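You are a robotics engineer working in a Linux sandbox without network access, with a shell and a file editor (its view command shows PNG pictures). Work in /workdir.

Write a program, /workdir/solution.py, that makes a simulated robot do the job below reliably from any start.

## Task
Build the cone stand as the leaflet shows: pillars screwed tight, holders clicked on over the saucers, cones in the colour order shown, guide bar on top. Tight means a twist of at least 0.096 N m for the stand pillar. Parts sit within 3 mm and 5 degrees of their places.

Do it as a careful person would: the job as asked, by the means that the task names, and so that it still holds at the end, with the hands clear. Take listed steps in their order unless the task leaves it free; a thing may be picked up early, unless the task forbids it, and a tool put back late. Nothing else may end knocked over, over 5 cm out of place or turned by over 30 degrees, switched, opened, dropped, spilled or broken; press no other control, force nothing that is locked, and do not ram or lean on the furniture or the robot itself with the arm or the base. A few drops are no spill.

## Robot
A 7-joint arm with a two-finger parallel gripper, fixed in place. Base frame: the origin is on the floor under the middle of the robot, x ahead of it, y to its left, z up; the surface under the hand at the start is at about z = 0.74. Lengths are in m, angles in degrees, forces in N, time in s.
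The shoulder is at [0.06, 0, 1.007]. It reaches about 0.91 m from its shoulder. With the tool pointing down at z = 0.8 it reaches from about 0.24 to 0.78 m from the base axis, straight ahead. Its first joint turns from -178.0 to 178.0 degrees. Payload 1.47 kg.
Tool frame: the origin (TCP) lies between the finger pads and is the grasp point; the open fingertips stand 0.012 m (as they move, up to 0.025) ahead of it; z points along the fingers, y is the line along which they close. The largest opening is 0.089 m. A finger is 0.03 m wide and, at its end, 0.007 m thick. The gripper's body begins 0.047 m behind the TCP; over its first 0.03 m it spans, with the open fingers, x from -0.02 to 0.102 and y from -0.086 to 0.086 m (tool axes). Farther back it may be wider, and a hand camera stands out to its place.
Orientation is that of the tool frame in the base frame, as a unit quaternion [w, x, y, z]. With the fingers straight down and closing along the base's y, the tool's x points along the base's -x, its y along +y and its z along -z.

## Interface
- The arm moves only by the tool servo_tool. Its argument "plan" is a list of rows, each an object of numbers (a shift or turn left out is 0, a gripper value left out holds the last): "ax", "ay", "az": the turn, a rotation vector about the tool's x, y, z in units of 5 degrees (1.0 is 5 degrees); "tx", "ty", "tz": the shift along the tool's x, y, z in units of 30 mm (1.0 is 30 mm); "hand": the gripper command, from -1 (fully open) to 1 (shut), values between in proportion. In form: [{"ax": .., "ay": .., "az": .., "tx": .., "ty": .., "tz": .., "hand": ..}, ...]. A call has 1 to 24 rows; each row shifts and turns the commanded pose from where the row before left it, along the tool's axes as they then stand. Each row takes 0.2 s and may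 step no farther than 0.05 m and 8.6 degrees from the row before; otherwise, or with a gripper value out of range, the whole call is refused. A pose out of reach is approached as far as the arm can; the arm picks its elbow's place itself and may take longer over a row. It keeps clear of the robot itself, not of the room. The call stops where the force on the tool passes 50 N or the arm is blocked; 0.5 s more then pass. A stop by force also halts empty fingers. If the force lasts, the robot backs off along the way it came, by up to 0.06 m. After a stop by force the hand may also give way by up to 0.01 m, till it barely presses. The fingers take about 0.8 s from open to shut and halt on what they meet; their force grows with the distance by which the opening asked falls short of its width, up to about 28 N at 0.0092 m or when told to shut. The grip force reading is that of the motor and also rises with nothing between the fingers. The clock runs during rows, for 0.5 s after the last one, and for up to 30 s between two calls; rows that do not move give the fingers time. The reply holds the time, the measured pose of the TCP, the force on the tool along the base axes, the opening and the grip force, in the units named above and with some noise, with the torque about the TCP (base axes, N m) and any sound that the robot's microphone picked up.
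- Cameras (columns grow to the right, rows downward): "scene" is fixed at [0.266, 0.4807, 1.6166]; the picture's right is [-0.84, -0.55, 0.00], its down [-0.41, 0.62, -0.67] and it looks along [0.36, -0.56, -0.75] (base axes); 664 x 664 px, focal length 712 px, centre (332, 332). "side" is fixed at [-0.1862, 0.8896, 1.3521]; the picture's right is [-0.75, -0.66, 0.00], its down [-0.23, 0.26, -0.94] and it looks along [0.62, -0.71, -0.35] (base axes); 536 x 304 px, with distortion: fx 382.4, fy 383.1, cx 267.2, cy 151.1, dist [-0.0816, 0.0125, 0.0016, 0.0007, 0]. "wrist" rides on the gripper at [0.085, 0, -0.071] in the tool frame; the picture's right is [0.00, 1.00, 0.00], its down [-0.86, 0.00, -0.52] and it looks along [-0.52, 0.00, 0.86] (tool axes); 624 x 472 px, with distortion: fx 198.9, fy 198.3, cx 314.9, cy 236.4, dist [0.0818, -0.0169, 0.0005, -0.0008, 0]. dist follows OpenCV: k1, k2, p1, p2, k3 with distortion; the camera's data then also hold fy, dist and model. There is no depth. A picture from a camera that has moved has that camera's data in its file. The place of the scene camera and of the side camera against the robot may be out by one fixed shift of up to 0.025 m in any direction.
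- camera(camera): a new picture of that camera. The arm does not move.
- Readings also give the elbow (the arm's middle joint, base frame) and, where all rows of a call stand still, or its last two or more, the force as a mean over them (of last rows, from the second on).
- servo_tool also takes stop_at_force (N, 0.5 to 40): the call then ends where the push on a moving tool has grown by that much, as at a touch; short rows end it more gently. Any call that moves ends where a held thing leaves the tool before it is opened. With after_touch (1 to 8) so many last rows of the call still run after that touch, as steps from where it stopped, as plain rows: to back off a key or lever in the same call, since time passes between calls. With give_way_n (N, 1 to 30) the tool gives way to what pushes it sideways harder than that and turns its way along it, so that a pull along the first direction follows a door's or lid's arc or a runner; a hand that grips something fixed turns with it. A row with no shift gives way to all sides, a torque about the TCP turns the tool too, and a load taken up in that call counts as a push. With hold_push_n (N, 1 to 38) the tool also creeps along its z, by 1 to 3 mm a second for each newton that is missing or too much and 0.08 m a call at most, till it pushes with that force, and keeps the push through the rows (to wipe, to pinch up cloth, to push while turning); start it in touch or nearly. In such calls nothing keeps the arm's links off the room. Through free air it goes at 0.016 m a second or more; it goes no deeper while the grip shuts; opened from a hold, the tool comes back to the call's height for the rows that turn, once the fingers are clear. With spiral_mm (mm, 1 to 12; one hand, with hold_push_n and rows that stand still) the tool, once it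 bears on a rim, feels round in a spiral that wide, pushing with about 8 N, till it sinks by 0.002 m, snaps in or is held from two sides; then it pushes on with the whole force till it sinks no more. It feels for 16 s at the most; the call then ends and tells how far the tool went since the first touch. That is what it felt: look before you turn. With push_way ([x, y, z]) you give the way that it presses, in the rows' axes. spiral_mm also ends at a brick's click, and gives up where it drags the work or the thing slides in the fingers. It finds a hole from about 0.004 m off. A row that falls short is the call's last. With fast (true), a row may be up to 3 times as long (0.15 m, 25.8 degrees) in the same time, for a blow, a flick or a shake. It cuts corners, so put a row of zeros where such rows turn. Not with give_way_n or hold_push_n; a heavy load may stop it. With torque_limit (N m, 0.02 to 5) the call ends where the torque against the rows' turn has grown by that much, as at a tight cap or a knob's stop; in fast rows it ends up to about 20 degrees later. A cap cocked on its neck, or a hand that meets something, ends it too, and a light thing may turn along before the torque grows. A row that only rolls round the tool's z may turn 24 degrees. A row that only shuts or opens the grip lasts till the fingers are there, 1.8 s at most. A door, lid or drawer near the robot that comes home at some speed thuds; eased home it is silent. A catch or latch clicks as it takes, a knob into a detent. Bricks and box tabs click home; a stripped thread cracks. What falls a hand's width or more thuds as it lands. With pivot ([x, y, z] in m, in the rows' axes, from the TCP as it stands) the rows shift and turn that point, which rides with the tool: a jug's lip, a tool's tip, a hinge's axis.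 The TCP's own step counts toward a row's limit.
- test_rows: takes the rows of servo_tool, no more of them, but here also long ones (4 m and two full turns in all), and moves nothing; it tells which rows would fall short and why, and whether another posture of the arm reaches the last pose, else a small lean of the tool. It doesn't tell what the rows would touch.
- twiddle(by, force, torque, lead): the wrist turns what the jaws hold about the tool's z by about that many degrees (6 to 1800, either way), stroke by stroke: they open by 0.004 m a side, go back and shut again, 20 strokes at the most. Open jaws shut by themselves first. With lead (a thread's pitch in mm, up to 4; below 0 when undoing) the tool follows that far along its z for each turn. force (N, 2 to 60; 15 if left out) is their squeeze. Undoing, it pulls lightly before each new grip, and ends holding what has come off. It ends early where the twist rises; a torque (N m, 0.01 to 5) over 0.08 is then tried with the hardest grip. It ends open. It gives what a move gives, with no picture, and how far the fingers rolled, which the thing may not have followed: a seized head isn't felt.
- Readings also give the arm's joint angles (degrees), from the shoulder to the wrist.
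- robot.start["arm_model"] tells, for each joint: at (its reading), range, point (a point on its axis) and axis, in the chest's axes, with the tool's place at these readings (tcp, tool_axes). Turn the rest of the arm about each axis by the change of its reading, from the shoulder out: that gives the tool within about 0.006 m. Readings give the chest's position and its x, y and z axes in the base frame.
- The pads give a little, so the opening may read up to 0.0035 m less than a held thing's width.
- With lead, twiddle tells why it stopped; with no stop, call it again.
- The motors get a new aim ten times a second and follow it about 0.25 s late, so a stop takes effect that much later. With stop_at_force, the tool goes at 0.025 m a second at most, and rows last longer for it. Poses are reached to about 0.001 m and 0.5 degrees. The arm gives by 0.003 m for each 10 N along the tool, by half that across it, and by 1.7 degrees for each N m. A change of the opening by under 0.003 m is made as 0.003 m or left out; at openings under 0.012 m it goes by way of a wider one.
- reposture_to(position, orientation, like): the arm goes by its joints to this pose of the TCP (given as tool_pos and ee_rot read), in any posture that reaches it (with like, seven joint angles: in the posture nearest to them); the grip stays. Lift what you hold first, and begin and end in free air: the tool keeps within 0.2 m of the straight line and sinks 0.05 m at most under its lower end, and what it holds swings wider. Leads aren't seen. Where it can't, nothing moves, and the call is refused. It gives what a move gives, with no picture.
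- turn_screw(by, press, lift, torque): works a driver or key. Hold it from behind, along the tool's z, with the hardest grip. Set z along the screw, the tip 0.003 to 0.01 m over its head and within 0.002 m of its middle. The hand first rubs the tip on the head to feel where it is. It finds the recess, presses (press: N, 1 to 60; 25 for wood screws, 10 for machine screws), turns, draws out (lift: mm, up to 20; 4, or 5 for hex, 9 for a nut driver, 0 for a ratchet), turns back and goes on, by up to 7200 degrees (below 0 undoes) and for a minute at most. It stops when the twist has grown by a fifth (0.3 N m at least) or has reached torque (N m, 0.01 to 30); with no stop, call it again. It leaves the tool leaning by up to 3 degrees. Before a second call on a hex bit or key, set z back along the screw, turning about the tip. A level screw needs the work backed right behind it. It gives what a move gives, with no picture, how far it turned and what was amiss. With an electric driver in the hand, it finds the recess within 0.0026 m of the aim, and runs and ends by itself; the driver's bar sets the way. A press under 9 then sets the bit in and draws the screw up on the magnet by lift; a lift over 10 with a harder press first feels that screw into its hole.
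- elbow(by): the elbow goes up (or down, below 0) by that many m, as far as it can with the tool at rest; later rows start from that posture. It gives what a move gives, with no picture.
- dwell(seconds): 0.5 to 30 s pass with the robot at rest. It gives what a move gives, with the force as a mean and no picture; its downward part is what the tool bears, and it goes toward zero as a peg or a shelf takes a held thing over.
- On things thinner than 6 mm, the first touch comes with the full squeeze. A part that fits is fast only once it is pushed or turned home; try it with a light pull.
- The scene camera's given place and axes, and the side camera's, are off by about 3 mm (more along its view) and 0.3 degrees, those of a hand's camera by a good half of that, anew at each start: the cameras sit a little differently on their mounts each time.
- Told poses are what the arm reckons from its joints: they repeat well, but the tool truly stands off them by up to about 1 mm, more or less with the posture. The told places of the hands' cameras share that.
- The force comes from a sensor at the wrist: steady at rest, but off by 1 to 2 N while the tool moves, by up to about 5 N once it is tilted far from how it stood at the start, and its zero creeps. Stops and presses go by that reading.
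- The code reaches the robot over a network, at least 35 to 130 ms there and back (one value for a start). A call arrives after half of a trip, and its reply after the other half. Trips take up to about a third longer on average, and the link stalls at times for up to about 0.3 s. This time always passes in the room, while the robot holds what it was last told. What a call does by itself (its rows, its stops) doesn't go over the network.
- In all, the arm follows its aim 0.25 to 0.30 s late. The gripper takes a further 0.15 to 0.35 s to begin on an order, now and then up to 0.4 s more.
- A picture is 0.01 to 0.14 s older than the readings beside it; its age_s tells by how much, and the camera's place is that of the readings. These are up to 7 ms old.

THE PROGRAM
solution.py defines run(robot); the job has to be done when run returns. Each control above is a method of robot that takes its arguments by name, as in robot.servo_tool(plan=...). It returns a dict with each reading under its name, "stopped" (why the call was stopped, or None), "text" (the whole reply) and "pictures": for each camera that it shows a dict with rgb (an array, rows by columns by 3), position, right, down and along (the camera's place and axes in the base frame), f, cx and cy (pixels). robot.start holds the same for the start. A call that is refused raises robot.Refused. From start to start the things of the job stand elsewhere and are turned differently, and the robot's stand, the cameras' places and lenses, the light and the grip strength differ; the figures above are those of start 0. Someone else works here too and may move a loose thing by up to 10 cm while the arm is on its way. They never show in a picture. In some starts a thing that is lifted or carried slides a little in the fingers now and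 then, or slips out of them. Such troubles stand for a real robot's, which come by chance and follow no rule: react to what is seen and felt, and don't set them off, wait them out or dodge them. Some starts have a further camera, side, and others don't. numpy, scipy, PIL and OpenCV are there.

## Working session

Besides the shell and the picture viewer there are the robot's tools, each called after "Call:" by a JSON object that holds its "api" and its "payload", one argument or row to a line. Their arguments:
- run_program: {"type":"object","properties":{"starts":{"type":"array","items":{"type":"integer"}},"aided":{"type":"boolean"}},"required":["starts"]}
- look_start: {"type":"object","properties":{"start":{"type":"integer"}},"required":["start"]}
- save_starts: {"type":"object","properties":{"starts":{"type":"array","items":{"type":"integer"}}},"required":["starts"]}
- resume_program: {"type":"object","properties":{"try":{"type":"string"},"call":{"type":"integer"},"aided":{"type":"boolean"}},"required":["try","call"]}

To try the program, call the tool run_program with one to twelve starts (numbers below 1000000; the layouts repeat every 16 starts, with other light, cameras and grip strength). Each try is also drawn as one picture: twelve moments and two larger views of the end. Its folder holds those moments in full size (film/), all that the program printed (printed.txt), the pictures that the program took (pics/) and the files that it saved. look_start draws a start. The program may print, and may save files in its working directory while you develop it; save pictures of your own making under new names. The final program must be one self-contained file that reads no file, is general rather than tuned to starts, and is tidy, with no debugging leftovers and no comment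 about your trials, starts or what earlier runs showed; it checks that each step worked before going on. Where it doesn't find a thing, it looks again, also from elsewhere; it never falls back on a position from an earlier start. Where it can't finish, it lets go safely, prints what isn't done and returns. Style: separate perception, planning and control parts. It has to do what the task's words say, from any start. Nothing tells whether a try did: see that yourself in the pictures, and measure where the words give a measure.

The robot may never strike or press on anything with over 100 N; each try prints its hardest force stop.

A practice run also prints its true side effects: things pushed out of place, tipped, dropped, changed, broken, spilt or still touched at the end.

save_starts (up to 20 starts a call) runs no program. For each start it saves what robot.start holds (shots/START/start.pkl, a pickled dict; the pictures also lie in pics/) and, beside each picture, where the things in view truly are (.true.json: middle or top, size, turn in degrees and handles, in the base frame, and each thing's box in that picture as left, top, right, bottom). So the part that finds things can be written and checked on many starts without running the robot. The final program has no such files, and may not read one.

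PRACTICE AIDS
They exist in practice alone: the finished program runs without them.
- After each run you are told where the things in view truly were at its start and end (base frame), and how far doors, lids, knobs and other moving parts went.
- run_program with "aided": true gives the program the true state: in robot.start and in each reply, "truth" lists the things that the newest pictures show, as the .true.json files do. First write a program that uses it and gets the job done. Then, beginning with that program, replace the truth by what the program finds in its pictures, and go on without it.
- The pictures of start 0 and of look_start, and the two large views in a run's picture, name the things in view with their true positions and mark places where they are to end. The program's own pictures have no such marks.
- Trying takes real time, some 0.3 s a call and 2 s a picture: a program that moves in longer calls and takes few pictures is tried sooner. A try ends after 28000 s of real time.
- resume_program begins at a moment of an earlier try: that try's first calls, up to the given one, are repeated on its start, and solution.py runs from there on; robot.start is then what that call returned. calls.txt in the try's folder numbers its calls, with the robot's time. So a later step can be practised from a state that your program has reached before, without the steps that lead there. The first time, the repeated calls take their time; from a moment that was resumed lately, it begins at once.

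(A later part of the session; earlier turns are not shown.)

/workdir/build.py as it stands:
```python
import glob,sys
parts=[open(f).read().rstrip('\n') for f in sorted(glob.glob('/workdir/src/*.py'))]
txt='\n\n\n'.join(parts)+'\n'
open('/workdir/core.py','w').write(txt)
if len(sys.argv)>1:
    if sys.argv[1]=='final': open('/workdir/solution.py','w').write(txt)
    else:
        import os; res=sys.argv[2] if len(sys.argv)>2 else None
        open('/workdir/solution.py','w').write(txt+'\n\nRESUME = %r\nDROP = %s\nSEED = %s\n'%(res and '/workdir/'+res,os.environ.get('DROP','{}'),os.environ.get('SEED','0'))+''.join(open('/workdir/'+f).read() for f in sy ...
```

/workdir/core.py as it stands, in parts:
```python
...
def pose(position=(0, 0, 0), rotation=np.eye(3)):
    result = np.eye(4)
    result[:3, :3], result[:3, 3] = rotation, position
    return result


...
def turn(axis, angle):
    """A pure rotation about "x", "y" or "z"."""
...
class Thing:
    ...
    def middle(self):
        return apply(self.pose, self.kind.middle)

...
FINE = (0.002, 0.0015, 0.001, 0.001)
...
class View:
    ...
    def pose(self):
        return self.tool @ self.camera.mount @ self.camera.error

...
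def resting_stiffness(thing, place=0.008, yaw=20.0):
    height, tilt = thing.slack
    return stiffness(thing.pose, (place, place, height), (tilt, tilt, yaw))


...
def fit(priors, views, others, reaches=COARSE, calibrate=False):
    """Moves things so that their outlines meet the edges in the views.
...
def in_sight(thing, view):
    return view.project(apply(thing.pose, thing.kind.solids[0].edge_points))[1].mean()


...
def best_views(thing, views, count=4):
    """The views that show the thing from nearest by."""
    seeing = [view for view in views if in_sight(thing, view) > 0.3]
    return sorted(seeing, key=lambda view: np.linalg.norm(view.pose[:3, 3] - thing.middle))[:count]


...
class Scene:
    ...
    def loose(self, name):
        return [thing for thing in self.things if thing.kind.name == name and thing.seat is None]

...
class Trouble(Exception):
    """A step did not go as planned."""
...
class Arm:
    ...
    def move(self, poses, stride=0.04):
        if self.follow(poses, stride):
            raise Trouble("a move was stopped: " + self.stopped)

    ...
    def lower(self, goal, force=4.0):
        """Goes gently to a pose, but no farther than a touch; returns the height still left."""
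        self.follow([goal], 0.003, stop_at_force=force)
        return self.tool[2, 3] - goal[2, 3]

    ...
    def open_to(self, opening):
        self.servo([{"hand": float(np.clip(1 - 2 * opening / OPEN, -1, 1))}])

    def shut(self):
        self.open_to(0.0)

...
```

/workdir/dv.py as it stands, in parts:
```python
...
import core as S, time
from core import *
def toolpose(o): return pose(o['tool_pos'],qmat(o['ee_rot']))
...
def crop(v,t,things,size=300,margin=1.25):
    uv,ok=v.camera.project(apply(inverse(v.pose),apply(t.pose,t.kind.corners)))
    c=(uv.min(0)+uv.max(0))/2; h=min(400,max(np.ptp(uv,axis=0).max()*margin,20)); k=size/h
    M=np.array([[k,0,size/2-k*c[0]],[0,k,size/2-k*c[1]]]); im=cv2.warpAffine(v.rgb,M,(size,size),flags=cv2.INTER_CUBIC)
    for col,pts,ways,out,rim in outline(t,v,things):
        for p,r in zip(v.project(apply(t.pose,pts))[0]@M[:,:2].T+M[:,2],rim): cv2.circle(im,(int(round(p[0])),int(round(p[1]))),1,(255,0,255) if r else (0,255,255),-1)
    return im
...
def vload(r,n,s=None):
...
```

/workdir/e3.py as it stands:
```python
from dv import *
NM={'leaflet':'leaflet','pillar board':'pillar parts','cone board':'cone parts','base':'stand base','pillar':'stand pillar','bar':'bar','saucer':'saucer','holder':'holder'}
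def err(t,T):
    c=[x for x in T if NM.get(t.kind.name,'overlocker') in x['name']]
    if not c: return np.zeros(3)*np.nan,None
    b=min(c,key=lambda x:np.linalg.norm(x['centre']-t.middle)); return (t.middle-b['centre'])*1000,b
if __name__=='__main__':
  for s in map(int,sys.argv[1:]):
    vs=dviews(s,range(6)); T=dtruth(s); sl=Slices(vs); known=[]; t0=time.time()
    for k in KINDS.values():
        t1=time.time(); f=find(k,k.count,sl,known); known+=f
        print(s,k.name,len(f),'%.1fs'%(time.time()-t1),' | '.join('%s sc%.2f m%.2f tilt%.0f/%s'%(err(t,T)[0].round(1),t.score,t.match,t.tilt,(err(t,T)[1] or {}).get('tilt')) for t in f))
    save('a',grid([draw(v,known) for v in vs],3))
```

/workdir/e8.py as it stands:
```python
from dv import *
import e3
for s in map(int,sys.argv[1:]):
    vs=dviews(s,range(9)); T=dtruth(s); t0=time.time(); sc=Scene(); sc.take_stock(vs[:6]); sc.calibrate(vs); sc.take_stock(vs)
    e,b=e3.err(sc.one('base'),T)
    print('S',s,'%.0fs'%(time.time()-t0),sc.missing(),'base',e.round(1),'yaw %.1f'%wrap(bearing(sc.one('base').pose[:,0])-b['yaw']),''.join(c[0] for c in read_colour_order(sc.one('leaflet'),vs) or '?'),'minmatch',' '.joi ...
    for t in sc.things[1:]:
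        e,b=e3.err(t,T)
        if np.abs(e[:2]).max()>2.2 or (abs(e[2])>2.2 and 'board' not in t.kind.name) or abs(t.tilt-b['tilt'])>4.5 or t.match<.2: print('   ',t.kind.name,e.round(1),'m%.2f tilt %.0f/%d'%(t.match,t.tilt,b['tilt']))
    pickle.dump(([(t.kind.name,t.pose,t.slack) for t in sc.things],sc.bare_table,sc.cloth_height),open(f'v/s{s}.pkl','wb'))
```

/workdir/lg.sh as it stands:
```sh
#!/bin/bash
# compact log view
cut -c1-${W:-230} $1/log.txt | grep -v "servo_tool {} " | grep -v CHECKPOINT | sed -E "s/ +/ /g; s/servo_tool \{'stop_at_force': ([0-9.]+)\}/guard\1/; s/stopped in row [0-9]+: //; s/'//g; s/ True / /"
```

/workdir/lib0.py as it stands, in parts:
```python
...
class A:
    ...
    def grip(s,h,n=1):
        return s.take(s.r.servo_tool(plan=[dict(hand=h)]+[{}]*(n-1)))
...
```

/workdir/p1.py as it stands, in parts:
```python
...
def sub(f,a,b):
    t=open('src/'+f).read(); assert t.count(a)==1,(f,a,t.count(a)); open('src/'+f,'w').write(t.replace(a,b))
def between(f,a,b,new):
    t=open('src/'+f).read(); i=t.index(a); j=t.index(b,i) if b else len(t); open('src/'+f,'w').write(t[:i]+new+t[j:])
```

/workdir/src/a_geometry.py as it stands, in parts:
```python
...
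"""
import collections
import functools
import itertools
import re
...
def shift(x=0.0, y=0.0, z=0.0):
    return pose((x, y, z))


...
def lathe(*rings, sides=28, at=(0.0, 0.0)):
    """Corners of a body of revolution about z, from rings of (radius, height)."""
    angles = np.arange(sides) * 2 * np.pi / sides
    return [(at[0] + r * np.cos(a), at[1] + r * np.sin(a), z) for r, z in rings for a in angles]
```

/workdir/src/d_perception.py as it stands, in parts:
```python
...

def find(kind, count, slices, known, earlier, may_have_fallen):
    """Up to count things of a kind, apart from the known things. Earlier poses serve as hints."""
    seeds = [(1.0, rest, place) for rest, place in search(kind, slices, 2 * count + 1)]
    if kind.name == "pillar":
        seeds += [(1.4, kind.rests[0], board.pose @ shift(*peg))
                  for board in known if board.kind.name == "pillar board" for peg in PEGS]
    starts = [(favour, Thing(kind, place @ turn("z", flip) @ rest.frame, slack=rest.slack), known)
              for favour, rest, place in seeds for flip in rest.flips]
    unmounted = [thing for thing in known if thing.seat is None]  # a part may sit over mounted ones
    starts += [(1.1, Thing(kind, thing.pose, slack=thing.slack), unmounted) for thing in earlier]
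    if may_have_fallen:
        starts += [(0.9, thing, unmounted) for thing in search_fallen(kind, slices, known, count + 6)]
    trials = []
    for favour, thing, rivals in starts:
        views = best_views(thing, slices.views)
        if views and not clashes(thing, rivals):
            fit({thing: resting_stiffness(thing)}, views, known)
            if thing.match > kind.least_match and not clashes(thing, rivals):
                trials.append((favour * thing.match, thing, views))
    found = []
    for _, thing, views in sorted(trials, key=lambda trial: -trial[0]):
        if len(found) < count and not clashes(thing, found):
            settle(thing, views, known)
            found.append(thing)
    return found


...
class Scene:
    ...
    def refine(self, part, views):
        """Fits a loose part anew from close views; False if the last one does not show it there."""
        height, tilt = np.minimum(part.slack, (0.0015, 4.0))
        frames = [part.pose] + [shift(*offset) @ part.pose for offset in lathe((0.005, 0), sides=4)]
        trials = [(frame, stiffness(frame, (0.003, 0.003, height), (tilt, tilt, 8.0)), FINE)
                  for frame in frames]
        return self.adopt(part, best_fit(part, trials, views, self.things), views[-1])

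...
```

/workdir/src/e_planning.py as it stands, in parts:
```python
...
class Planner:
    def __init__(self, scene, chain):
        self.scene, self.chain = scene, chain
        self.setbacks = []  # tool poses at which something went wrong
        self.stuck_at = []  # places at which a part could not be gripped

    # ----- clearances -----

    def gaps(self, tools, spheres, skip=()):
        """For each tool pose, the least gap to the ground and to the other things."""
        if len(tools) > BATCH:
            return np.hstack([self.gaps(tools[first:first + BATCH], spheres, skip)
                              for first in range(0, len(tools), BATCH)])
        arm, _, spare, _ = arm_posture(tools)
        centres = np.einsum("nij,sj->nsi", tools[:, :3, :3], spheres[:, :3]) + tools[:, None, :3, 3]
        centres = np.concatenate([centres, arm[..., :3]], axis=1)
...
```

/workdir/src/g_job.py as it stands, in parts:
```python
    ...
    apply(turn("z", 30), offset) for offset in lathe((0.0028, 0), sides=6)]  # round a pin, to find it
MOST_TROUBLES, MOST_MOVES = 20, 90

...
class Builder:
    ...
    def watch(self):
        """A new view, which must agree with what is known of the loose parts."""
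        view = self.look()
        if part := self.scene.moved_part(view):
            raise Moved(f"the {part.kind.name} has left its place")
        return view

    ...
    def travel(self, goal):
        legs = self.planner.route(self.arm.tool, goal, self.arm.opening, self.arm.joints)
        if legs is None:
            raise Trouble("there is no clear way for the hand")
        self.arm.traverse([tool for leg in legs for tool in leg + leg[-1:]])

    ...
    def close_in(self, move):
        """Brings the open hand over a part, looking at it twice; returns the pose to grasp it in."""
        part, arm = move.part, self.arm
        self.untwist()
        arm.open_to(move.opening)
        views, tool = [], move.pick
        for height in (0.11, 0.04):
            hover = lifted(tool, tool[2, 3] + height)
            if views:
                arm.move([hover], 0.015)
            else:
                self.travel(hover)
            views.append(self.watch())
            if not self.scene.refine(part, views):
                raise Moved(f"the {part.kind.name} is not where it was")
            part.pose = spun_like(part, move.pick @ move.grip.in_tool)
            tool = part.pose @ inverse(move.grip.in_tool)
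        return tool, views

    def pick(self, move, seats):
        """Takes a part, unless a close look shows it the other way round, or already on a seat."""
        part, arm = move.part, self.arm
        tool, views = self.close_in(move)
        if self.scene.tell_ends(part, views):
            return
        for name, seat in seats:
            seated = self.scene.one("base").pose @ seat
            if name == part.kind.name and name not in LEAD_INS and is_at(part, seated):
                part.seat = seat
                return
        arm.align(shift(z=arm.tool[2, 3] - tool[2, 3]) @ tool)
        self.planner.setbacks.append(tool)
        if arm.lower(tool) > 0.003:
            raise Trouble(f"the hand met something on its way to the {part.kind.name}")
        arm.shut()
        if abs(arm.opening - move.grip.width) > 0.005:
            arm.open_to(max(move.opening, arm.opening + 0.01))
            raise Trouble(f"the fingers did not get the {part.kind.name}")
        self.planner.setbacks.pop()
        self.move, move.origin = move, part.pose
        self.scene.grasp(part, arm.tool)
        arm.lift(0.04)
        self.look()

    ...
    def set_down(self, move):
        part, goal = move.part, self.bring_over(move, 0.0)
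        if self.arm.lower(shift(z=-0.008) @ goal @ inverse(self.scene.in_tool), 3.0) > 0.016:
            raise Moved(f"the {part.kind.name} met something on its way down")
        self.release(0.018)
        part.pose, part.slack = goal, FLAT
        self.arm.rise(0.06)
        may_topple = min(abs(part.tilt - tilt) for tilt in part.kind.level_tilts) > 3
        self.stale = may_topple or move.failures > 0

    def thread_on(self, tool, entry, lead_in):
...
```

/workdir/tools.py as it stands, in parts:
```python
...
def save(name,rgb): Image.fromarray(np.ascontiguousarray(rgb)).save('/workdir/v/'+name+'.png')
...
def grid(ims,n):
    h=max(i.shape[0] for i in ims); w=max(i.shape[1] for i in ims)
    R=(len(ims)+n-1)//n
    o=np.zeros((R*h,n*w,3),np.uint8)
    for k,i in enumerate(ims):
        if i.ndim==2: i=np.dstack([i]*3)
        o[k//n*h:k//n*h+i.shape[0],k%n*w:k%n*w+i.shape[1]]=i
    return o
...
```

```bash
cd /workdir && W=190 ./lg.sh runs/038_start39 | awk '($1>=166 && $1<=176)||($1>=600 && $1<=626)' | head -42; echo; W=190 ./lg.sh runs/038_start41 | awk '($1>=130 && $1<=240)' | grep -v "guard" | head -70
```

```text
 167 558.0 v59 held s0.17 pillar m0.24 err [0.6 0. 1.4] tilt 82/90 <- [-0.2 0.5 0.2] tilt 90/90
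 168 561.6 guard4.0 [0.3321, -0.3167, 0.7787] F [0.6, 0.0, -0.6] w 0.0196 J2 10 J3 -23 J7 -74 TOUCH
 168 561.6 lowered, left 2.6 mm, xy off [ 1.1 -0.3]
 169 563.1 guard5.0 [0.3321, -0.3162, 0.7873] F [0.3, 0.0, -1.5] w 0.0196 J2 8 J3 -24 J7 -72 
 170 563.1 v60 held s0.22 pillar m0.32 err [ 1.4 0. -5.1] tilt 92/98 <- [ 0.5 0.3 -8.6] tilt 90/98
 174 569.2 guard3.0 [0.3311, -0.3162, 0.7753] F [0.3, -0.2, -1.3] w 0.0196 J2 11 J3 -24 J7 -70 TOUCH
 174 569.2 lowered, left 7.9 mm, xy off [-0.2 -0. ]
 176 572.8 PICK pillar [ 0.336 -0.317 0.75 ] mount cost 1.3 lean 40 w 0.018
 600 1574.9 v168 refine yellow cone m0.26 err [-0.2 0.5 0. ] tilt 76/78
 604 1580.2 guard4.0 [0.6157, 0.461, 0.7864] F [-0.5, -0.3, -0.3] w 0.0668 J2 72 J3 15 J7 -30 
 604 1580.2 lowered, left 0.7 mm, xy off [ 0.4 -0.1]
 606 1583.3 guard5.0 [0.6154, 0.4612, 0.7867] F [0.0, 0.3, 2.2] w 0.0492 J2 72 J3 15 J7 -30 
 607 1583.3 v169 held s0.27 yellow cone m0.27 err [-0.5 0.7 -0.1] tilt 78/80 <- [-0.8 0.5 1.1] tilt 76/80
 608 1586.1 TROUBLE a move was stopped: the held thing left the tool; the commanded pose is now the measured one
 610 1589.8 TROUBLE there is no clear way for the hand
 624 1624.2 STOCK v170-175 missing [] base 0.43
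 624 1624.2 yellow cone m0.37 err [-0.2 1.8 -1. ] tilt 84/80 [0.625 0.455 0.772]
 624 1624.2 PICK yellow cone [0.625 0.455 0.772] rest cost 5.5 lean 12 w 0.047

 130 379.7 lowered, left 12.1 mm, xy off [ 0.4 -1.2]
 133 383.2 lowered, left 12.1 mm, xy off [0.2 0.1]
 137 387.4 lowered, left 12.3 mm, xy off [ 0.6 -0.1]
 140 391.0 lowered, left 12.2 mm, xy off [ 1.2 -0.2]
 145 396.1 lowered, left 12.4 mm, xy off [ 0.8 -0.1]
 148 399.5 lowered, left 11.9 mm, xy off [ 0.6 -0. ]
 153 404.6 lowered, left 12.1 mm, xy off [ 0.5 -0.7]
 158 409.7 lowered, left 12.3 mm, xy off [0.5 0.1]
 161 413.1 lowered, left 12.4 mm, xy off [ 0.3 -1. ]
 164 416.6 lowered, left 12.2 mm, xy off [ 0.5 -0.5]
 169 421.7 lowered, left 12.2 mm, xy off [ 0.4 -0.1]
 172 425.2 lowered, left 12.2 mm, xy off [ 0.5 -0.8]
 175 428.6 lowered, left 12.3 mm, xy off [0.3 0.1]
 180 433.7 lowered, left 12.2 mm, xy off [-0.3 -0.9]
 183 437.1 lowered, left 12.2 mm, xy off [ 0.5 -0.3]
 186 440.4 lowered, left 12.2 mm, xy off [0.5 0. ]
 189 443.9 lowered, left 12.2 mm, xy off [ 0.3 -0.3]
 192 447.2 lowered, left 12.0 mm, xy off [ 0.4 -0.6]
 192 447.2 TROUBLE the pillar did not go on
 195 453.7 v35 held s0.20 pillar m0.22 err [ 0.8 -1.9 -0.4] tilt 0/4 <- [ 0.7 -1.9 -0.4] tilt 0/4
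 196 456.5 lowered, left 0.2 mm, xy off [0.8 0.6]
 200 458.9 v36 held s0.25 pillar m0.28 err [ 2. -3.8 1.7] tilt 1/4 <- [ 1.1 -2.3 -0.5] tilt 0/4
 202 461.4 lowered, left 10.1 mm, xy off [-0.1 0.1]
 216 485.7 STOCK v37-42 missing [] base 0.17
 216 485.7 pillar m0.22 err [ 230.3 -431.7 9. ] tilt 0/0 [ 0.705 -0.424 0.839]
 216 485.7 MISSED stand pillar [0.475, 0.008, 0.83] 0
 216 485.7 PICK pillar [ 0.705 -0.424 0.839] mount cost 1.6 lean 20 w 0.017
 218 502.3 reposture_to {} [0.4044, -0.2409, 1.0599] F [0.4, 0.4, -0.1] w 0.0372 J2 -12 J3 -0 J7 0 
 221 506.7 v43 refine pillar m0.16 err [ 230.7 -436.8 9. ] tilt 0/0
 223 508.2 v44 refine False pillar m0.16 err [ 230.7 -436.8 9. ] tilt 0/0
 223 508.2 TROUBLE the pillar is not where it was
 236 529.7 STOCK v45-50 missing [] base 0.17
 236 529.7 pillar m0.37 err [-0.2 -0. 0. ] tilt 0/0 [0.475 0.008 0.83 ]
 236 529.7 PICK pillar [0.475 0.008 0.83 ] mount cost 0.0 lean 0 w 0.017
 239 545.3 v51 refine pillar m0.42 err [-0. -0.1 0. ] tilt 0/0
```

```bash
cd /workdir && W=190 ./lg.sh runs/038_start41 | awk '($1>=90 && $1<=130)||($1>=240 && $1<=262)' | grep -v "guard" | head -50; cat > e48.py <<'E'
from e38 import *
ims=[]
for n in (37,38,39,40,41,42):
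    v,sc,d=vload(38,n,41); ims.append(v.rgb)
save('a',grid(ims,3))
E
python e48.py
```

```text
 92 316.8 lowered, left 0.9 mm, xy off [-0.1 -0.2]
 95 321.0 v28 held s0.30 pillar m0.31 err [0.4 0.2 0.1] tilt 85/86 <- [0.4 0.2 0.2] tilt 85/86
 99 332.9 v29 held s0.28 pillar m0.32 err [ 0.5 -1.6 0.3] tilt 1/0 <- [-0. -0.1 1.2] tilt 0/0
 99 332.9 v29 track False base m0.45 err [ 0.4 -0.2 -0.2] tilt 0/0 yaw -0.7
 99 332.9 TROUBLE the base is not where it was
 102 340.5 v30 held s0.32 pillar m0.32 err [ 0.6 -1.2 -0.8] tilt 24/25 <- [ 0.7 -1.4 -0.8] tilt 25/25
 104 343.3 v31 held s0.39 pillar m0.41 err [ 1.9 -0.8 -0.7] tilt 24/25 <- [ 1.9 -0.8 -0.7] tilt 24/25
 106 346.2 v32 held s0.33 pillar m0.33 err [ 0.9 0.5 -0.7] tilt 25/26 <- [ 0.9 0.5 -0.7] tilt 25/26
 106 346.2 STOCK v30-32 missing [] base 0.45
 109 358.1 v33 held s0.28 pillar m0.31 err [ 0.2 -1.9 -0.2] tilt 0/1 <- [ 0.3 -2. -0.1] tilt 0/1
 109 358.1 v33 track base m0.00 err [-0.5 -0.4 -0. ] tilt 0/0 yaw -0.5
 110 360.7 lowered, left -0.6 mm, xy off [0.8 0.5]
 114 363.1 v34 held s0.26 pillar m0.27 err [ 0.5 -2.2 0.6] tilt 0/1 <- [ 0.5 -2.2 0.6] tilt 0/1
 114 363.1 v34 track base m0.17 err [-0.3 0.4 -0. ] tilt 0/0 yaw -0.2
 122 371.3 lowered, left 12.2 mm, xy off [-0.1 -0.3]
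 127 376.3 lowered, left 12.3 mm, xy off [-0.1 0.3]
 130 379.7 lowered, left 12.1 mm, xy off [ 0.4 -1.2]
 241 547.1 v52 refine pillar m0.42 err [-0. 0.1 0. ] tilt 0/0
 245 553.1 lowered, left -0.3 mm, xy off [0.5 0.9]
 248 557.3 v53 held s0.34 pillar m0.36 err [-0.2 -0.4 -0.2] tilt 0/0 <- [-0.3 -0.4 -0.1] tilt 0/0
 250 561.0 v54 held s0.36 pillar m0.40 err [ 0.5 0.1 -0.1] tilt 0/0 <- [ 0.5 0.1 -0.2] tilt 0/0
 250 561.0 v54 track base m0.38 err [ 0.2 -0.9 -0.2] tilt 0/0 yaw -0.7
 251 563.7 lowered, left 0.5 mm, xy off [ 0.4 -0.1]
 252 563.7 v55 held s0.35 pillar m0.39 err [ 0.1 -0.2 0.3] tilt 0/0 <- [ 0.1 -0.2 0.3] tilt 0/0
 252 563.7 v55 track base m0.33 err [ 0.8 -0.9 -0.2] tilt 0/0 yaw -0.3
 256 568.9 lowered, left 12.5 mm, xy off [ 0.7 -0.4]
 259 572.6 lowered, left 8.4 mm, xy off [-0.6 0.1]
 261 637.1 twiddle {by: 1800, force: 15, torque: 0.13, lead: 1.25} [0.6968, -0.1637, 0.9023] F [0.3, 0.2, 0.3] w 0.0264 J2 45 J3 -30 J7 156 fingers rolled: 1070.0 | strokes: 7
 262 672.2 twiddle {by: 1800, force: 15, torque: 0.13, lead: 1.25} [0.6972, -0.1631, 0.9008] F [0.9, -0.1, 0.2] w 0.0264 J2 43 J3 -20 J7 100 fingers rolled: 309.0 | strokes: 4 
```

View /workdir/v/a.png

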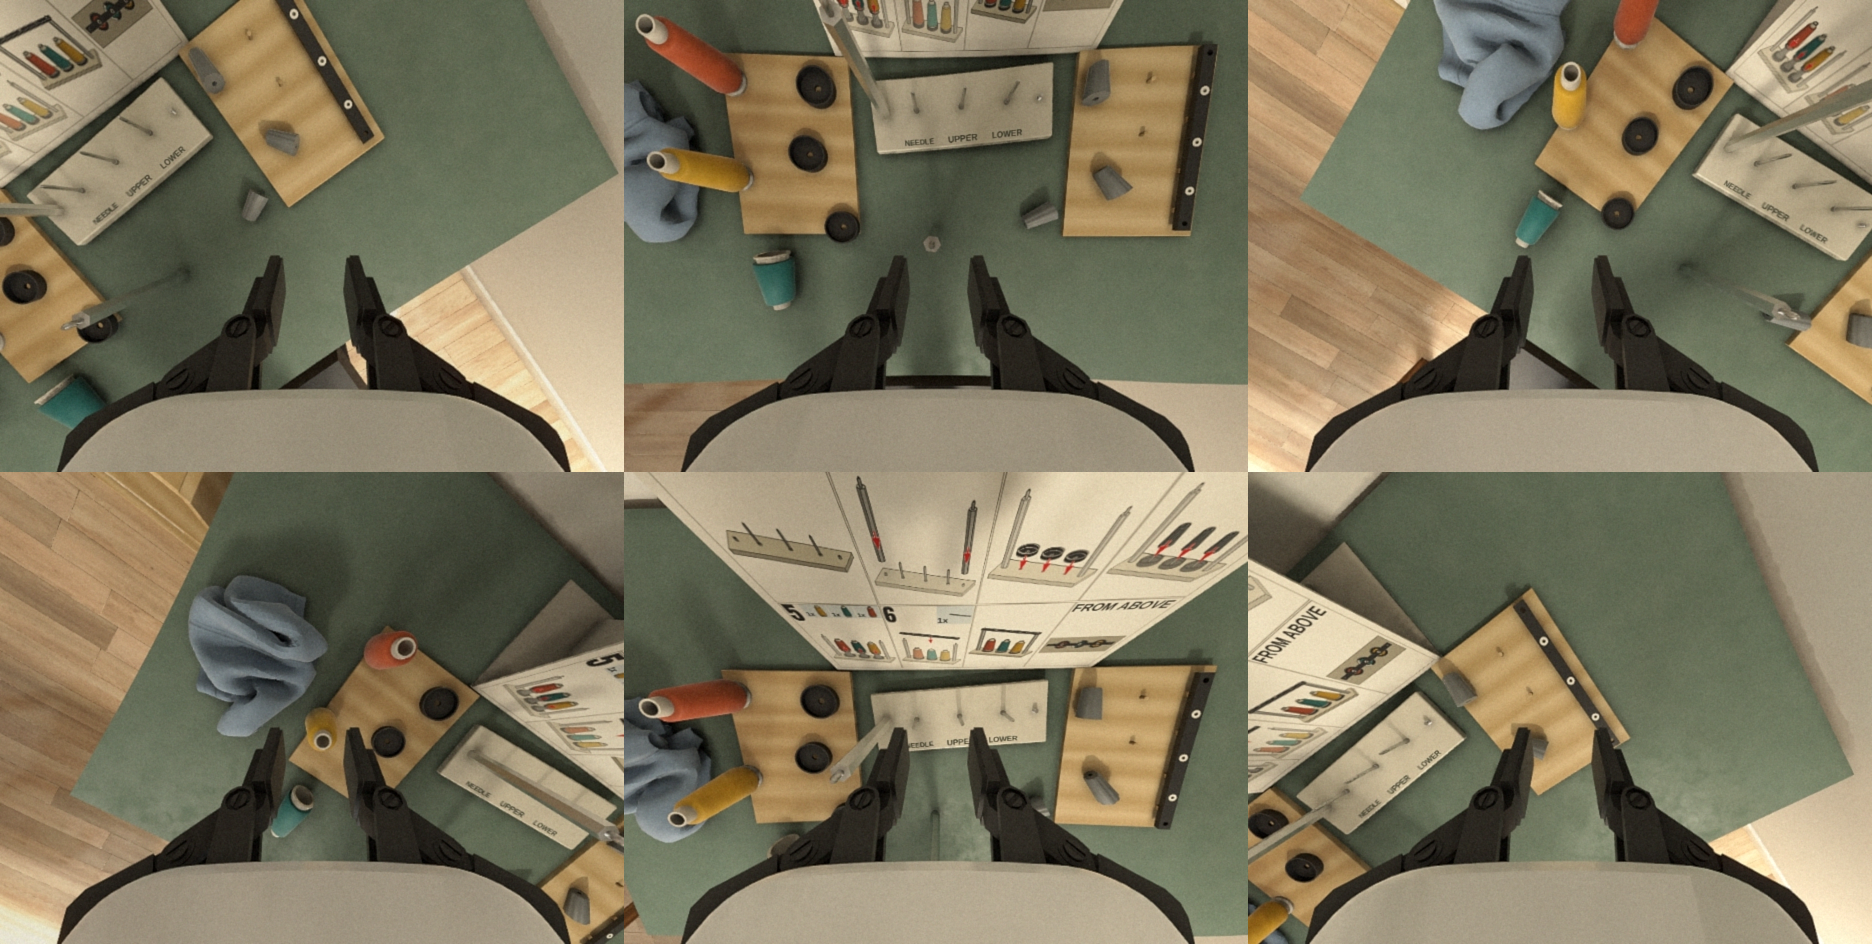

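```bash
cd /workdir && cat > e48.py <<'E'
from e38 import *
vs=[]
for n in range(37,43):
    v,sc,d=vload(38,n,41); vs.append(v)
p=sc.loose('pillar')[0]; print(p.middle,p.slack,p.tilt)
known=[t for t in sc.things if t is not p]
for k in (2,3,4,6):
    t=Thing(p.kind,p.pose,slack=p.slack); views=best_views(t,vs,k); fit({t:resting_stiffness(t)},views,known); print(k,[vs.index(v) for v in views],t.middle.round(4),round(t.match,2))
for v in vs:
    t=Thing(p.kind,p.pose,slack=p.slack); fit({t:resting_stiffness(t)},[v],known,FINE); print(round(in_sight(t,v),2),t.middle.round(4),round(t.match,2))
for f in (0,20,40):
    t=Thing(p.kind,p.pose@turn('z',f),slack=p.slack); fit({t:resting_stiffness(t)},best_views(t,vs),known,FINE); print(f,t.middle.round(4),round(t.match,2))
E
python e48.py
```

```text
[0.48 0.   0.83] (0.0003, 0.1) 0.0
2 [1, 2] [0.4781 0.0017 0.83  ] 0.19
3 [1, 2, 0] [4.786e-01 8.000e-04 8.300e-01] 0.16
4 [1, 2, 0, 4] [0.4784 0.0015 0.83  ] 0.17
6 [1, 2, 0, 4] [0.4784 0.0015 0.83  ] 0.17
1.0 [4.797e-01 3.000e-04 8.300e-01] 0.16
1.0 [ 4.797e-01 -3.000e-04  8.300e-01] 0.13
1.0 [ 0.4796 -0.0014  0.83  ] 0.17
0.0 [0.48 0.   0.83] 0.0
0.58 [4.778e-01 4.000e-04 8.300e-01] 0.14
0.0 [0.48 0.   0.83] 0.0
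0 [ 4.795e-01 -4.000e-04  8.300e-01] 0.16
20 [4.799e-01 3.000e-04 8.300e-01] 0.16
40 [0.4795 0.0009 0.83  ] 0.17
```

```bash
cd /workdir && cat > p2.py <<'E'
from p1 import *
D='d_perception.py'
sub(D,'''def find(kind, count, slices, known, earlier, may_have_fallen):''','''def poses_round(thing, *ranges):
    """The thing's pose, and some beside it, from which to start a fit."""
    if thing.kind.name == "pillar":  # it is thin, so a fit may catch on its wrong side
        offsets = lathe(*((away, 0) for away in ranges + (0.011,)), sides=6)
    else:
        offsets = lathe(*((away, 0) for away in ranges), sides=4)
    return [thing.pose] + [shift(*offset) @ thing.pose for offset in offsets]


def find(kind, count, slices, known, earlier, may_have_fallen):''')
sub(D,'''    starts += [(1.1, Thing(kind, thing.pose, slack=thing.slack), unmounted) for thing in earlier]
''','''    starts += [(1.1, Thing(kind, frame, slack=thing.slack), unmounted)
               for thing in earlier for frame in poses_round(thing)]
''')
sub(D,'''        frames = [part.pose] + [shift(*offset) @ part.pose for offset in lathe((0.005, 0), sides=4)]
''','')
sub(D,'''                  for frame in frames]
''','''                  for frame in poses_round(part, 0.005)]
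''')
sub('a_geometry.py','import collections\n','import collections\nimport contextlib\n')
P='e_planning.py'
sub(P,'''    # ----- clearances -----
''','''    @contextlib.contextmanager
    def attempt(self, tool):
        """Notes a tool pose as a setback, unless what is done within ends without trouble."""
        self.setbacks.append(tool)
        yield
        self.setbacks.pop()

    # ----- clearances -----
''')
G='g_job.py'
sub(G,'''                self.travel(hover)
            views.append(self.watch())
''','''                with self.planner.attempt(tool):
                    self.travel(hover)
            views.append(self.watch())
''')
between(G,'''        self.planner.setbacks.append(tool)
        if arm.lower(tool) > 0.003:''','''        self.move, move.origin''','''        with self.planner.attempt(tool):
            if arm.lower(tool) > 0.003:
                raise Trouble(f"the hand met something on its way to the {part.kind.name}")
            arm.shut()
            if abs(arm.opening - move.grip.width) > 0.005:
                arm.open_to(max(move.opening, arm.opening + 0.01))
                raise Trouble(f"the fingers did not get the {part.kind.name}")
''')
sub(G,'MOST_TROUBLES, MOST_MOVES = 20, 90','MOST_TROUBLES, MOST_MOVES = 30, 120')
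E
python p2.py; python e38.py 38,41,37,42 | cut -c1-160; cat > e48.py <<'E'
from e38 import *
vs=[]
for n in (61,62):
    v,sc,d=vload(38,n,39); vs.append(v)
    if n==61: sc0=sc
    p=sc0.loose('pillar')[0]; r=sc0.refine(p,vs); print(r,e3.err(p,d['truth'])[0].round(1),p.match)
E
python e48.py
```

```text
38 41 range(37, 43) 17s missing []
    pillar [0.475 0.008 0.83 ] m0.32 [0.1 0.3 0. ] tilt 0/0 plan ('0.0', None, 'lean 0') 0s
True [-1.4 13.9  1.8] 0.2010788442492975
True [-1.3 13.8  1.8] 0.19250968719996484
```

```bash
cd /workdir && cat > e48.py <<'E'
from e38 import *
ims=[]
for n in (60,61,62):
    v,sc,d=vload(38,n,39); p=sc.loose('pillar')[0]; ims.append(crop(v,p,sc.things,450,1.2)); print(p.pose[:3,2].round(2),[ (t['centre'],t['yaw'],t['tilt']) for t in d['truth'] if 'stand pillar' in t['name']])
save('a',grid(ims,3))
E
python e48.py;  W=190 ./lg.sh runs/038_start39 | awk '($1>=182 && $1<=185)'
```

```text
[-1.   -0.    0.01] [([0.336, -0.317, 0.767], 95.0, 98), ([0.429, 0.042, 0.846], 100.0, 0)]
[-1.  0.  0.] [([0.335, -0.328, 0.748], -176.0, 90), ([0.429, 0.042, 0.846], 100.0, 0)]
[-1. -0. -0.] [([0.335, -0.328, 0.748], -176.0, 90), ([0.429, 0.042, 0.846], 100.0, 0)]
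 182 585.3 v62 refine pillar m0.19 err [ 1. 13.9 1.8] tilt 90/90
 182 585.3 ends False [np.float64(0.17), np.float64(0.0)]
 184 590.5 guard4.0 [0.3169, -0.3153, 0.78] F [0.7, 0.7, -1.2] w 0.0372 J2 10 J3 -31 J7 38 TOUCH
 184 590.5 lowered, left 8.4 mm, xy off [ 0.5 -1.1]
 184 590.5 TROUBLE the hand met something on its way to the pillar
```

View /workdir/v/a.png

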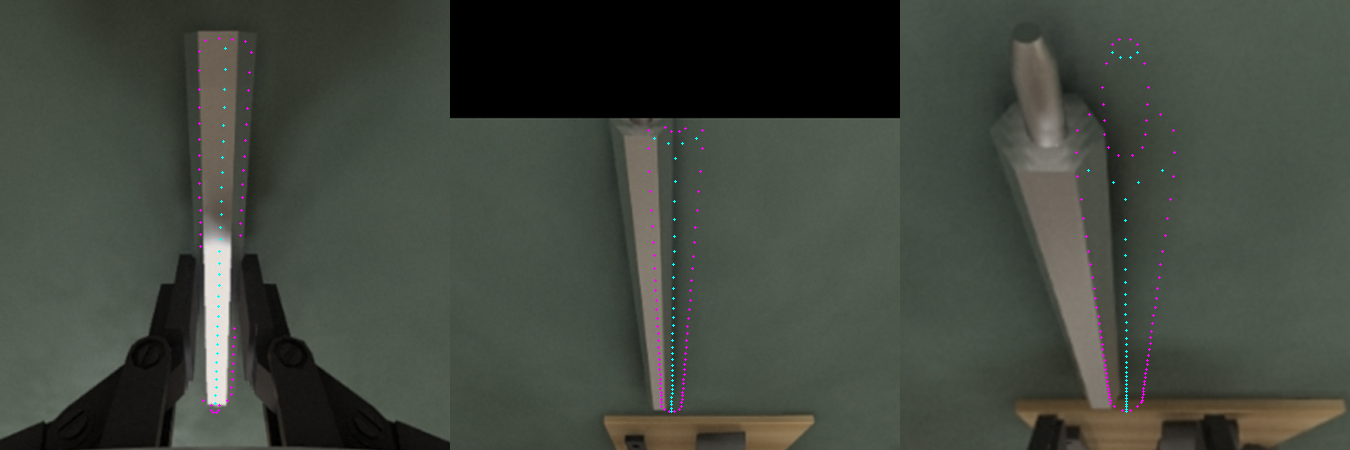

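```bash
cd /workdir && cat > p2.py <<'E'
from p1 import *
D='d_perception.py'
between(D,'def poses_round(','def find(kind','''def poses_round(thing, away, count):
    """The thing's pose and some beside it, from which to start a fit."""
    return [thing.pose] + [shift(*offset) @ thing.pose for offset in lathe((away, 0), sides=count)]


''')
sub(D,'''    starts += [(1.1, Thing(kind, frame, slack=thing.slack), unmounted)
               for thing in earlier for frame in poses_round(thing)]
''','''    starts += [(1.1, Thing(kind, frame, slack=thing.slack), unmounted) for thing in earlier
               for frame in (poses_round(thing, 0.011, 6) if kind.name == "pillar" else [thing.pose])]
''')
sub(D,'poses_round(part, 0.005)]','poses_round(part, 0.005, 4)]')
sub('g_job.py','''        may_topple = min(abs(part.tilt - tilt) for tilt in part.kind.level_tilts) > 3
        self.stale = may_topple or move.failures > 0
''','''        self.stale = part.tilt > 3 or move.failures > 0  # it may topple or roll
''')
E
python p2.py; python e38.py 38,41,37,42 | cut -c1-160; python e8.py 2 9 | cut -c1-200; python build.py dev.py; rm -rf runs/038_start{34,35,37,38,40,42,44,45}/v0*.pkl
```

```text
38 41 range(37, 43) 15s missing []
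    pillar [0.475 0.008 0.83 ] m0.32 [0.1 0.3 0. ] tilt 0/0 plan ('0.0', None, 'lean 0') 0s
Traceback (most recent call last):
  File "/workdir/e8.py", line 6, in <module>
    print('S',s,'%.0fs'%(time.time()-t0),sc.missing(),'base',e.round(1),'yaw %.1f'%wrap(bearing(sc.one('base').pose[:,0])-b['yaw']),''.join(c[0] for c in read_colour_order(sc.one('leaflet'),vs) or '?'),'minmatch',' '.join('%s%.2f'%(k[:3],min(t.match for t in sc.things if k in t.kind.name)) for k in('leaf','board','bar','saucer','holder',' cone','pillar')))
                                                                                   ^^^^
NameError: name 'wrap' is not defined
```

```bash
cd /workdir && sed -i 's/^from core import \*$/from core import *\ndef wrap(angle): return (angle + 180.0) % 360.0 - 180.0/' dv.py && python e8.py 2 9 | cut -c1-200; python build.py dev.py
```

```text
S 2 22s [] base [ 1.3  0.7 -0.1] yaw -0.3 rty minmatch lea0.42 boa0.39 bar0.50 sau0.54 hol0.33  co0.42 pil0.33
S 9 22s [] base [ 0.4  1.2 -0.1] yaw -0.5 rty minmatch lea0.29 boa0.39 bar0.42 sau0.37 hol0.29  co0.35 pil0.28
```

Call:
{"api": "run_program", "payload": {
  "starts": [50,51,53,54,56,58],
  "aided": true
}}

```text
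start 50: the program ran to its end; ended at 1174 s after 549 calls; force stops 0; side effects: none; picture: runs/039_start50/film.png
truly, at the start (base frame, m): cone stand base middle [0.55, 0.011, 0.774], turned 8.0 degrees; cone saucer middle [0.509, 0.161, 0.755], turned -123.0 degrees; overlocker cone middle [0.773, 0.397, 0.763], turned 115.0 degrees; cone saucer middle [0.603, 0.212, 0.755], turned -102.0 degrees; overlocker cone middle [0.514, 0.333, 0.799], turned 38.0 degrees; cone saucer middle [0.694, 0.191, 0.755], turned 91.0 degrees; overlocker cone middle [0.608, 0.337, 0.799], turned 41.0 degrees; thread guide bar middle [0.617, -0.405, 0.761], turned 0.0 degrees; stand pillar middle [0.637, -0.335, 0.839], turned 90.0 degrees; stand pillar middle [0.717, -0.335, 0.839], turned 90.0 degrees; cone holder middle [0.686, -0.174, 0.755], turned 92.0 degrees; cone holder middle [0.519, -0.351, 0.764], turned -143.0 degrees; cone holder middle [0.656, -0.292, 0.764], turned -98.0 degrees; cone parts board middle [0.598, 0.239, 0.744], turned -89.0 degrees
truly, at the end (base frame, m): cone stand base middle [0.55, 0.01, 0.774], turned 8.0 degrees; cone saucer middle [0.624, 0.024, 0.762], turned 180.0 degrees; overlocker cone middle [0.477, 0.004, 0.81], turned -142.0 degrees; cone saucer middle [0.549, 0.015, 0.762], turned -131.0 degrees; overlocker cone middle [0.55, 0.014, 0.81], turned -5.0 degrees; cone saucer middle [0.476, 0.005, 0.762], turned 37.0 degrees; overlocker cone middle [0.625, 0.026, 0.81], turned -28.0 degrees; thread guide bar middle [0.55, 0.015, 0.925], turned 7.0 degrees; stand pillar middle [0.423, -0.002, 0.846], turned 147.0 degrees; stand pillar middle [0.677, 0.032, 0.846], turned 105.0 degrees; cone holder middle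 [0.55, 0.015, 0.785], turned -44.0 degrees; cone holder middle [0.624, 0.025, 0.785], turned 114.0 degrees; cone holder middle [0.475, 0.005, 0.785], turned -141.0 degrees; cone stand leaflet middle [0.862, -0.039, 0.873], turned -90.0 degrees; cone parts board middle [0.598, 0.239, 0.744], turned -89.0 degrees
The cone stand is built.
end 549 {}

start 51: the program ran to its end; ended at 566 s after 171 calls; force stops 0; side effects: stand pillar1 is still touched; picture: runs/039_start51/film.png
truly, at the start (base frame, m): cone stand base middle [0.679, 0.025, 0.774], turned -94.0 degrees; cone saucer middle [0.519, 0.264, 0.755], turned -175.0 degrees; overlocker cone middle [0.83, 0.318, 0.763], turned 65.0 degrees; cone saucer middle [0.602, 0.25, 0.755], turned 87.0 degrees; overlocker cone middle [0.496, 0.404, 0.799], turned 131.0 degrees; cone saucer middle [0.697, 0.246, 0.755], turned 87.0 degrees; overlocker cone middle [0.647, 0.324, 0.799], turned -15.0 degrees; thread guide bar middle [0.617, -0.355, 0.761], turned 0.0 degrees; stand pillar middle [0.637, -0.285, 0.839], turned 90.0 degrees; stand pillar middle [0.717, -0.285, 0.839], turned 90.0 degrees; cone holder middle [0.7, -0.194, 0.764], turned -30.0 degrees; cone holder middle [0.54, -0.099, 0.755], turned -159.0 degrees; cone holder middle [0.63, -0.182, 0.764], turned 35.0 degrees; cone parts board middle [0.605, 0.3, 0.744], turned -93.0 degrees
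truly, at the end (base frame, m): cone stand base middle [0.679, 0.025, 0.774], turned -94.0 degrees; cone saucer middle [0.519, 0.264, 0.755], turned -175.0 degrees; overlocker cone middle [0.83, 0.318, 0.763], turned 65.0 degrees; cone saucer middle [0.602, 0.25, 0.755], turned 87.0 degrees; overlocker cone middle [0.496, 0.404, 0.799], turned 131.0 degrees; cone saucer middle [0.697, 0.246, 0.755], turned 87.0 degrees; overlocker cone middle [0.647, 0.324, 0.799], turned -15.0 degrees; thread guide bar middle [0.617, -0.355, 0.761], turned 0.0 degrees; stand pillar middle [0.693, 0.152, 0.846], turned 109.0 degrees; stand pillar middle [0.855, -0.276, 0.749], turned 38.0 degrees; cone holder middle [0.698, -0.196, 0.764], turned -93.0 degrees; cone holder middle [0.54, -0.099, 0.755], turned -159.0 degrees; cone holder middle [0.631, -0.184, 0.764], turned -24.0 degrees; pillar parts board middle [0.617, -0.28, 0.749], turned -90.0 degrees; cone stand leaflet middle [0.862, 0.011, 0.873], turned -90.0 degrees
58 T stopped in row 5: the held thing left the tool; th
72 T no part for the next step is found within reach
92 T no part for the next step is found within reach
111 T no part for the next step is found within reach
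131 T no part for the next step is found within reach
151 T no part for the next step is found within reach
171 T no part for the next step is found within reach
RuntimeError: stuck
end 171 {}

start 53: the program ran to its end; ended at 1033 s after 458 calls; force stops 1, the hardest at 50 N; side effects: none; picture: runs/039_start53/film.png
truly, at the start (base frame, m): cone stand base middle [0.556, -0.03, 0.774], turned 175.0 degrees; cone saucer middle [0.475, 0.096, 0.754], turned 56.0 degrees; overlocker cone middle [0.734, 0.297, 0.799], turned -2.0 degrees; cone saucer middle [0.617, 0.15, 0.755], turned 90.0 degrees; overlocker cone middle [0.497, 0.21, 0.799], turned -18.0 degrees; cone saucer middle [0.723, 0.209, 0.755], turned 61.0 degrees; overlocker cone middle [0.617, 0.25, 0.799], turned 90.0 degrees; thread guide bar middle [0.617, -0.455, 0.761], turned 0.0 degrees; stand pillar middle [0.637, -0.385, 0.839], turned 90.0 degrees; stand pillar middle [0.717, -0.385, 0.839], turned 90.0 degrees; cone holder middle [0.668, -0.298, 0.764], turned -66.0 degrees; cone holder middle [0.511, -0.197, 0.755], turned -163.0 degrees; cone holder middle [0.62, -0.22, 0.755], turned 66.0 degrees; pillar parts board middle [0.617, -0.38, 0.749], turned -90.0 degrees
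truly, at the end (base frame, m): cone stand base middle [0.556, -0.03, 0.774], turned 175.0 degrees; cone saucer middle [0.48, -0.029, 0.762], turned 28.0 degrees; overlocker cone middle [0.63, -0.043, 0.81], turned -76.0 degrees; cone saucer middle [0.629, -0.043, 0.762], turned 99.0 degrees; overlocker cone middle [0.556, -0.035, 0.81], turned -64.0 degrees; cone saucer middle [0.554, -0.035, 0.762], turned 38.0 degrees; overlocker cone middle [0.48, -0.029, 0.81], turned 105.0 degrees; thread guide bar middle [0.555, -0.036, 0.925], turned -5.0 degrees; stand pillar middle [0.683, -0.048, 0.846], turned 153.0 degrees; stand pillar middle [0.428, -0.023, 0.846], turned 151.0 degrees; cone holder middle [0.481, -0.028, 0.785], turned 155.0 degrees; cone holder middle [0.63, -0.043, 0.785], turned -97.0 degrees; cone holder middle [0.555, -0.035, 0.785], turned 17.0 degrees; cone stand leaflet middle [0.862, -0.089, 0.873], turned -90.0 degrees; cone parts board middle [0.617, 0.2, 0.744], turned -90.0 degrees
The cone stand is built.
end 458 {}

start 54: the program ran to its end; ended at 1010 s after 415 calls; force stops 0; side effects: none; picture: runs/039_start54/film.png
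truly, at the start (base frame, m): cone stand base middle [0.568, 0.001, 0.774], turned 161.0 degrees; cone saucer middle [0.521, 0.269, 0.755], turned 107.0 degrees; overlocker cone middle [0.76, 0.417, 0.799], turned 159.0 degrees; cone saucer middle [0.617, 0.3, 0.755], turned 90.0 degrees; overlocker cone middle [0.389, 0.374, 0.763], turned -91.0 degrees; cone saucer middle [0.712, 0.3, 0.755], turned 90.0 degrees; overlocker cone middle [0.587, 0.433, 0.799], turned 72.0 degrees; thread guide bar middle [0.624, -0.298, 0.761], turned 1.0 degrees; stand pillar middle [0.643, -0.228, 0.839], turned 91.0 degrees; stand pillar middle [0.723, -0.227, 0.839], turned 91.0 degrees; cone holder middle [0.563, -0.237, 0.764], turned -124.0 degrees; cone holder middle [0.588, -0.168, 0.764], turned 3.0 degrees; cone holder middle [0.688, -0.174, 0.764], turned 90.0 degrees; cone parts board middle [0.617, 0.35, 0.744], turned -90.0 degrees
truly, at the end (base frame, m): cone stand base middle [0.568, 0.001, 0.774], turned 161.0 degrees; cone saucer middle [0.566, -0.004, 0.762], turned 72.0 degrees; overlocker cone middle [0.637, -0.029, 0.81], turned 124.0 degrees; cone saucer middle [0.638, -0.028, 0.762], turned 87.0 degrees; overlocker cone middle [0.567, -0.003, 0.81], turned 18.0 degrees; cone saucer middle [0.496, 0.022, 0.762], turned -164.0 degrees; overlocker cone middle [0.497, 0.021, 0.81], turned -17.0 degrees; thread guide bar middle [0.567, -0.004, 0.925], turned -20.0 degrees; stand pillar middle [0.688, -0.046, 0.846], turned 93.0 degrees; stand pillar middle [0.446, 0.039, 0.846], turned 108.0 degrees; cone holder middle [0.638, -0.028, 0.785], turned 178.0 degrees; cone holder middle [0.567, -0.004, 0.785], turned -104.0 degrees; cone holder middle [0.496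, 0.021, 0.785], turned 98.0 degrees; cone stand leaflet middle [0.866, 0.07, 0.873], turned -89.0 degrees; pillar parts board middle [0.623, -0.223, 0.749], turned -89.0 degrees
The cone stand is built.
end 415 {}

start 56: the program ran to its end; ended at 1217 s after 567 calls; force stops 0; side effects: none; picture: runs/039_start56/film.png
truly, at the start (base frame, m): cone stand base middle [0.557, -0.019, 0.774], turned -88.0 degrees; cone saucer middle [0.529, 0.222, 0.755], turned 170.0 degrees; overlocker cone middle [0.744, 0.326, 0.799], turned -64.0 degrees; cone saucer middle [0.688, 0.154, 0.755], turned 1.0 degrees; overlocker cone middle [0.428, 0.403, 0.763], turned 33.0 degrees; cone saucer middle [0.709, 0.232, 0.755], turned -81.0 degrees; overlocker cone middle [0.617, 0.3, 0.799], turned 90.0 degrees; thread guide bar middle [0.617, -0.405, 0.761], turned 0.0 degrees; stand pillar middle [0.637, -0.335, 0.839], turned 90.0 degrees; stand pillar middle [0.717, -0.335, 0.839], turned 90.0 degrees; cone holder middle [0.592, -0.199, 0.755], turned 116.0 degrees; cone holder middle [0.504, -0.192, 0.755], turned 103.0 degrees; cone holder middle [0.565, -0.289, 0.764], turned 115.0 degrees; pillar parts board middle [0.617, -0.33, 0.749], turned -90.0 degrees
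truly, at the end (base frame, m): cone stand base middle [0.557, -0.018, 0.774], turned -88.0 degrees; cone saucer middle [0.559, 0.057, 0.762], turned -153.0 degrees; overlocker cone middle [0.56, 0.056, 0.81], turned -42.0 degrees; cone saucer middle [0.564, -0.093, 0.762], turned -10.0 degrees; overlocker cone middle [0.562, -0.017, 0.81], turned -133.0 degrees; cone saucer middle [0.562, -0.017, 0.762], turned -158.0 degrees; overlocker cone middle [0.564, -0.093, 0.81], turned -72.0 degrees; thread guide bar middle [0.562, -0.017, 0.925], turned -88.0 degrees; stand pillar middle [0.558, 0.11, 0.846], turned 173.0 degrees; stand pillar middle [0.567, -0.146, 0.846], turned 83.0 degrees; cone holder middle [0.565, -0.093, 0.785], turned 151.0 degrees; cone holder middle [0.562, -0.018, 0.785], turned -32.0 degrees; cone holder middle [0.56, 0.057, 0.785], turned -64.0 degrees; cone stand leaflet middle [0.862, -0.039, 0.873], turned -90.0 degrees; cone parts board middle [0.617, 0.25, 0.744], turned -90.0 degrees
112 T the pillar did not go on
195 T the base is not where it was
329 T the holder has left its place
The cone stand is built.
end 567 {}

start 58: the program ran to its end; ended at 1117 s after 506 calls; force stops 0; side effects: none; picture: runs/039_start58/film.png
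truly, at the start (base frame, m): cone stand base middle [0.572, 0.097, 0.774], turned 4.0 degrees; cone saucer middle [0.491, 0.309, 0.755], turned -58.0 degrees; overlocker cone middle [0.736, 0.417, 0.799], turned 123.0 degrees; cone saucer middle [0.599, 0.285, 0.755], turned 93.0 degrees; overlocker cone middle [0.493, 0.42, 0.799], turned 82.0 degrees; cone saucer middle [0.697, 0.26, 0.755], turned 49.0 degrees; overlocker cone middle [0.598, 0.392, 0.799], turned -71.0 degrees; thread guide bar middle [0.62, -0.311, 0.761], turned 0.0 degrees; stand pillar middle [0.641, -0.241, 0.839], turned 90.0 degrees; stand pillar middle [0.721, -0.242, 0.839], turned 90.0 degrees; cone holder middle [0.529, -0.06, 0.755], turned -47.0 degrees; cone holder middle [0.587, -0.207, 0.764], turned -44.0 degrees; cone holder middle [0.672, -0.137, 0.764], turned 7.0 degrees; cone parts board middle [0.617, 0.35, 0.744], turned -90.0 degrees
truly, at the end (base frame, m): cone stand base middle [0.572, 0.097, 0.774], turned 4.0 degrees; cone saucer middle [0.646, 0.107, 0.762], turned -42.0 degrees; overlocker cone middle [0.497, 0.096, 0.81], turned -40.0 degrees; cone saucer middle [0.496, 0.096, 0.762], turned 9.0 degrees; overlocker cone middle [0.572, 0.102, 0.81], turned 57.0 degrees; cone saucer middle [0.572, 0.101, 0.762], turned 30.0 degrees; overlocker cone middle [0.647, 0.107, 0.81], turned -72.0 degrees; thread guide bar middle [0.571, 0.101, 0.925], turned 4.0 degrees; stand pillar middle [0.444, 0.093, 0.846], turned 114.0 degrees; stand pillar middle [0.699, 0.111, 0.846], turned 105.0 degrees; cone holder middle [0.497, 0.097, 0.785], turned 151.0 degrees; cone holder middle [0.572, 0.102, 0.785], turned 129.0 degrees; cone holder middle [0.646, 0.107, 0.785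], turned 176.0 degrees; cone stand leaflet middle [0.867, 0.053, 0.873], turned -90.0 degrees; cone parts board middle [0.617, 0.35, 0.744], turned -90.0 degrees
107 T the pillar did not go on
177 T the saucer has left its place
404 T the holder does not go home
The cone stand is built.
end 506 {}
```

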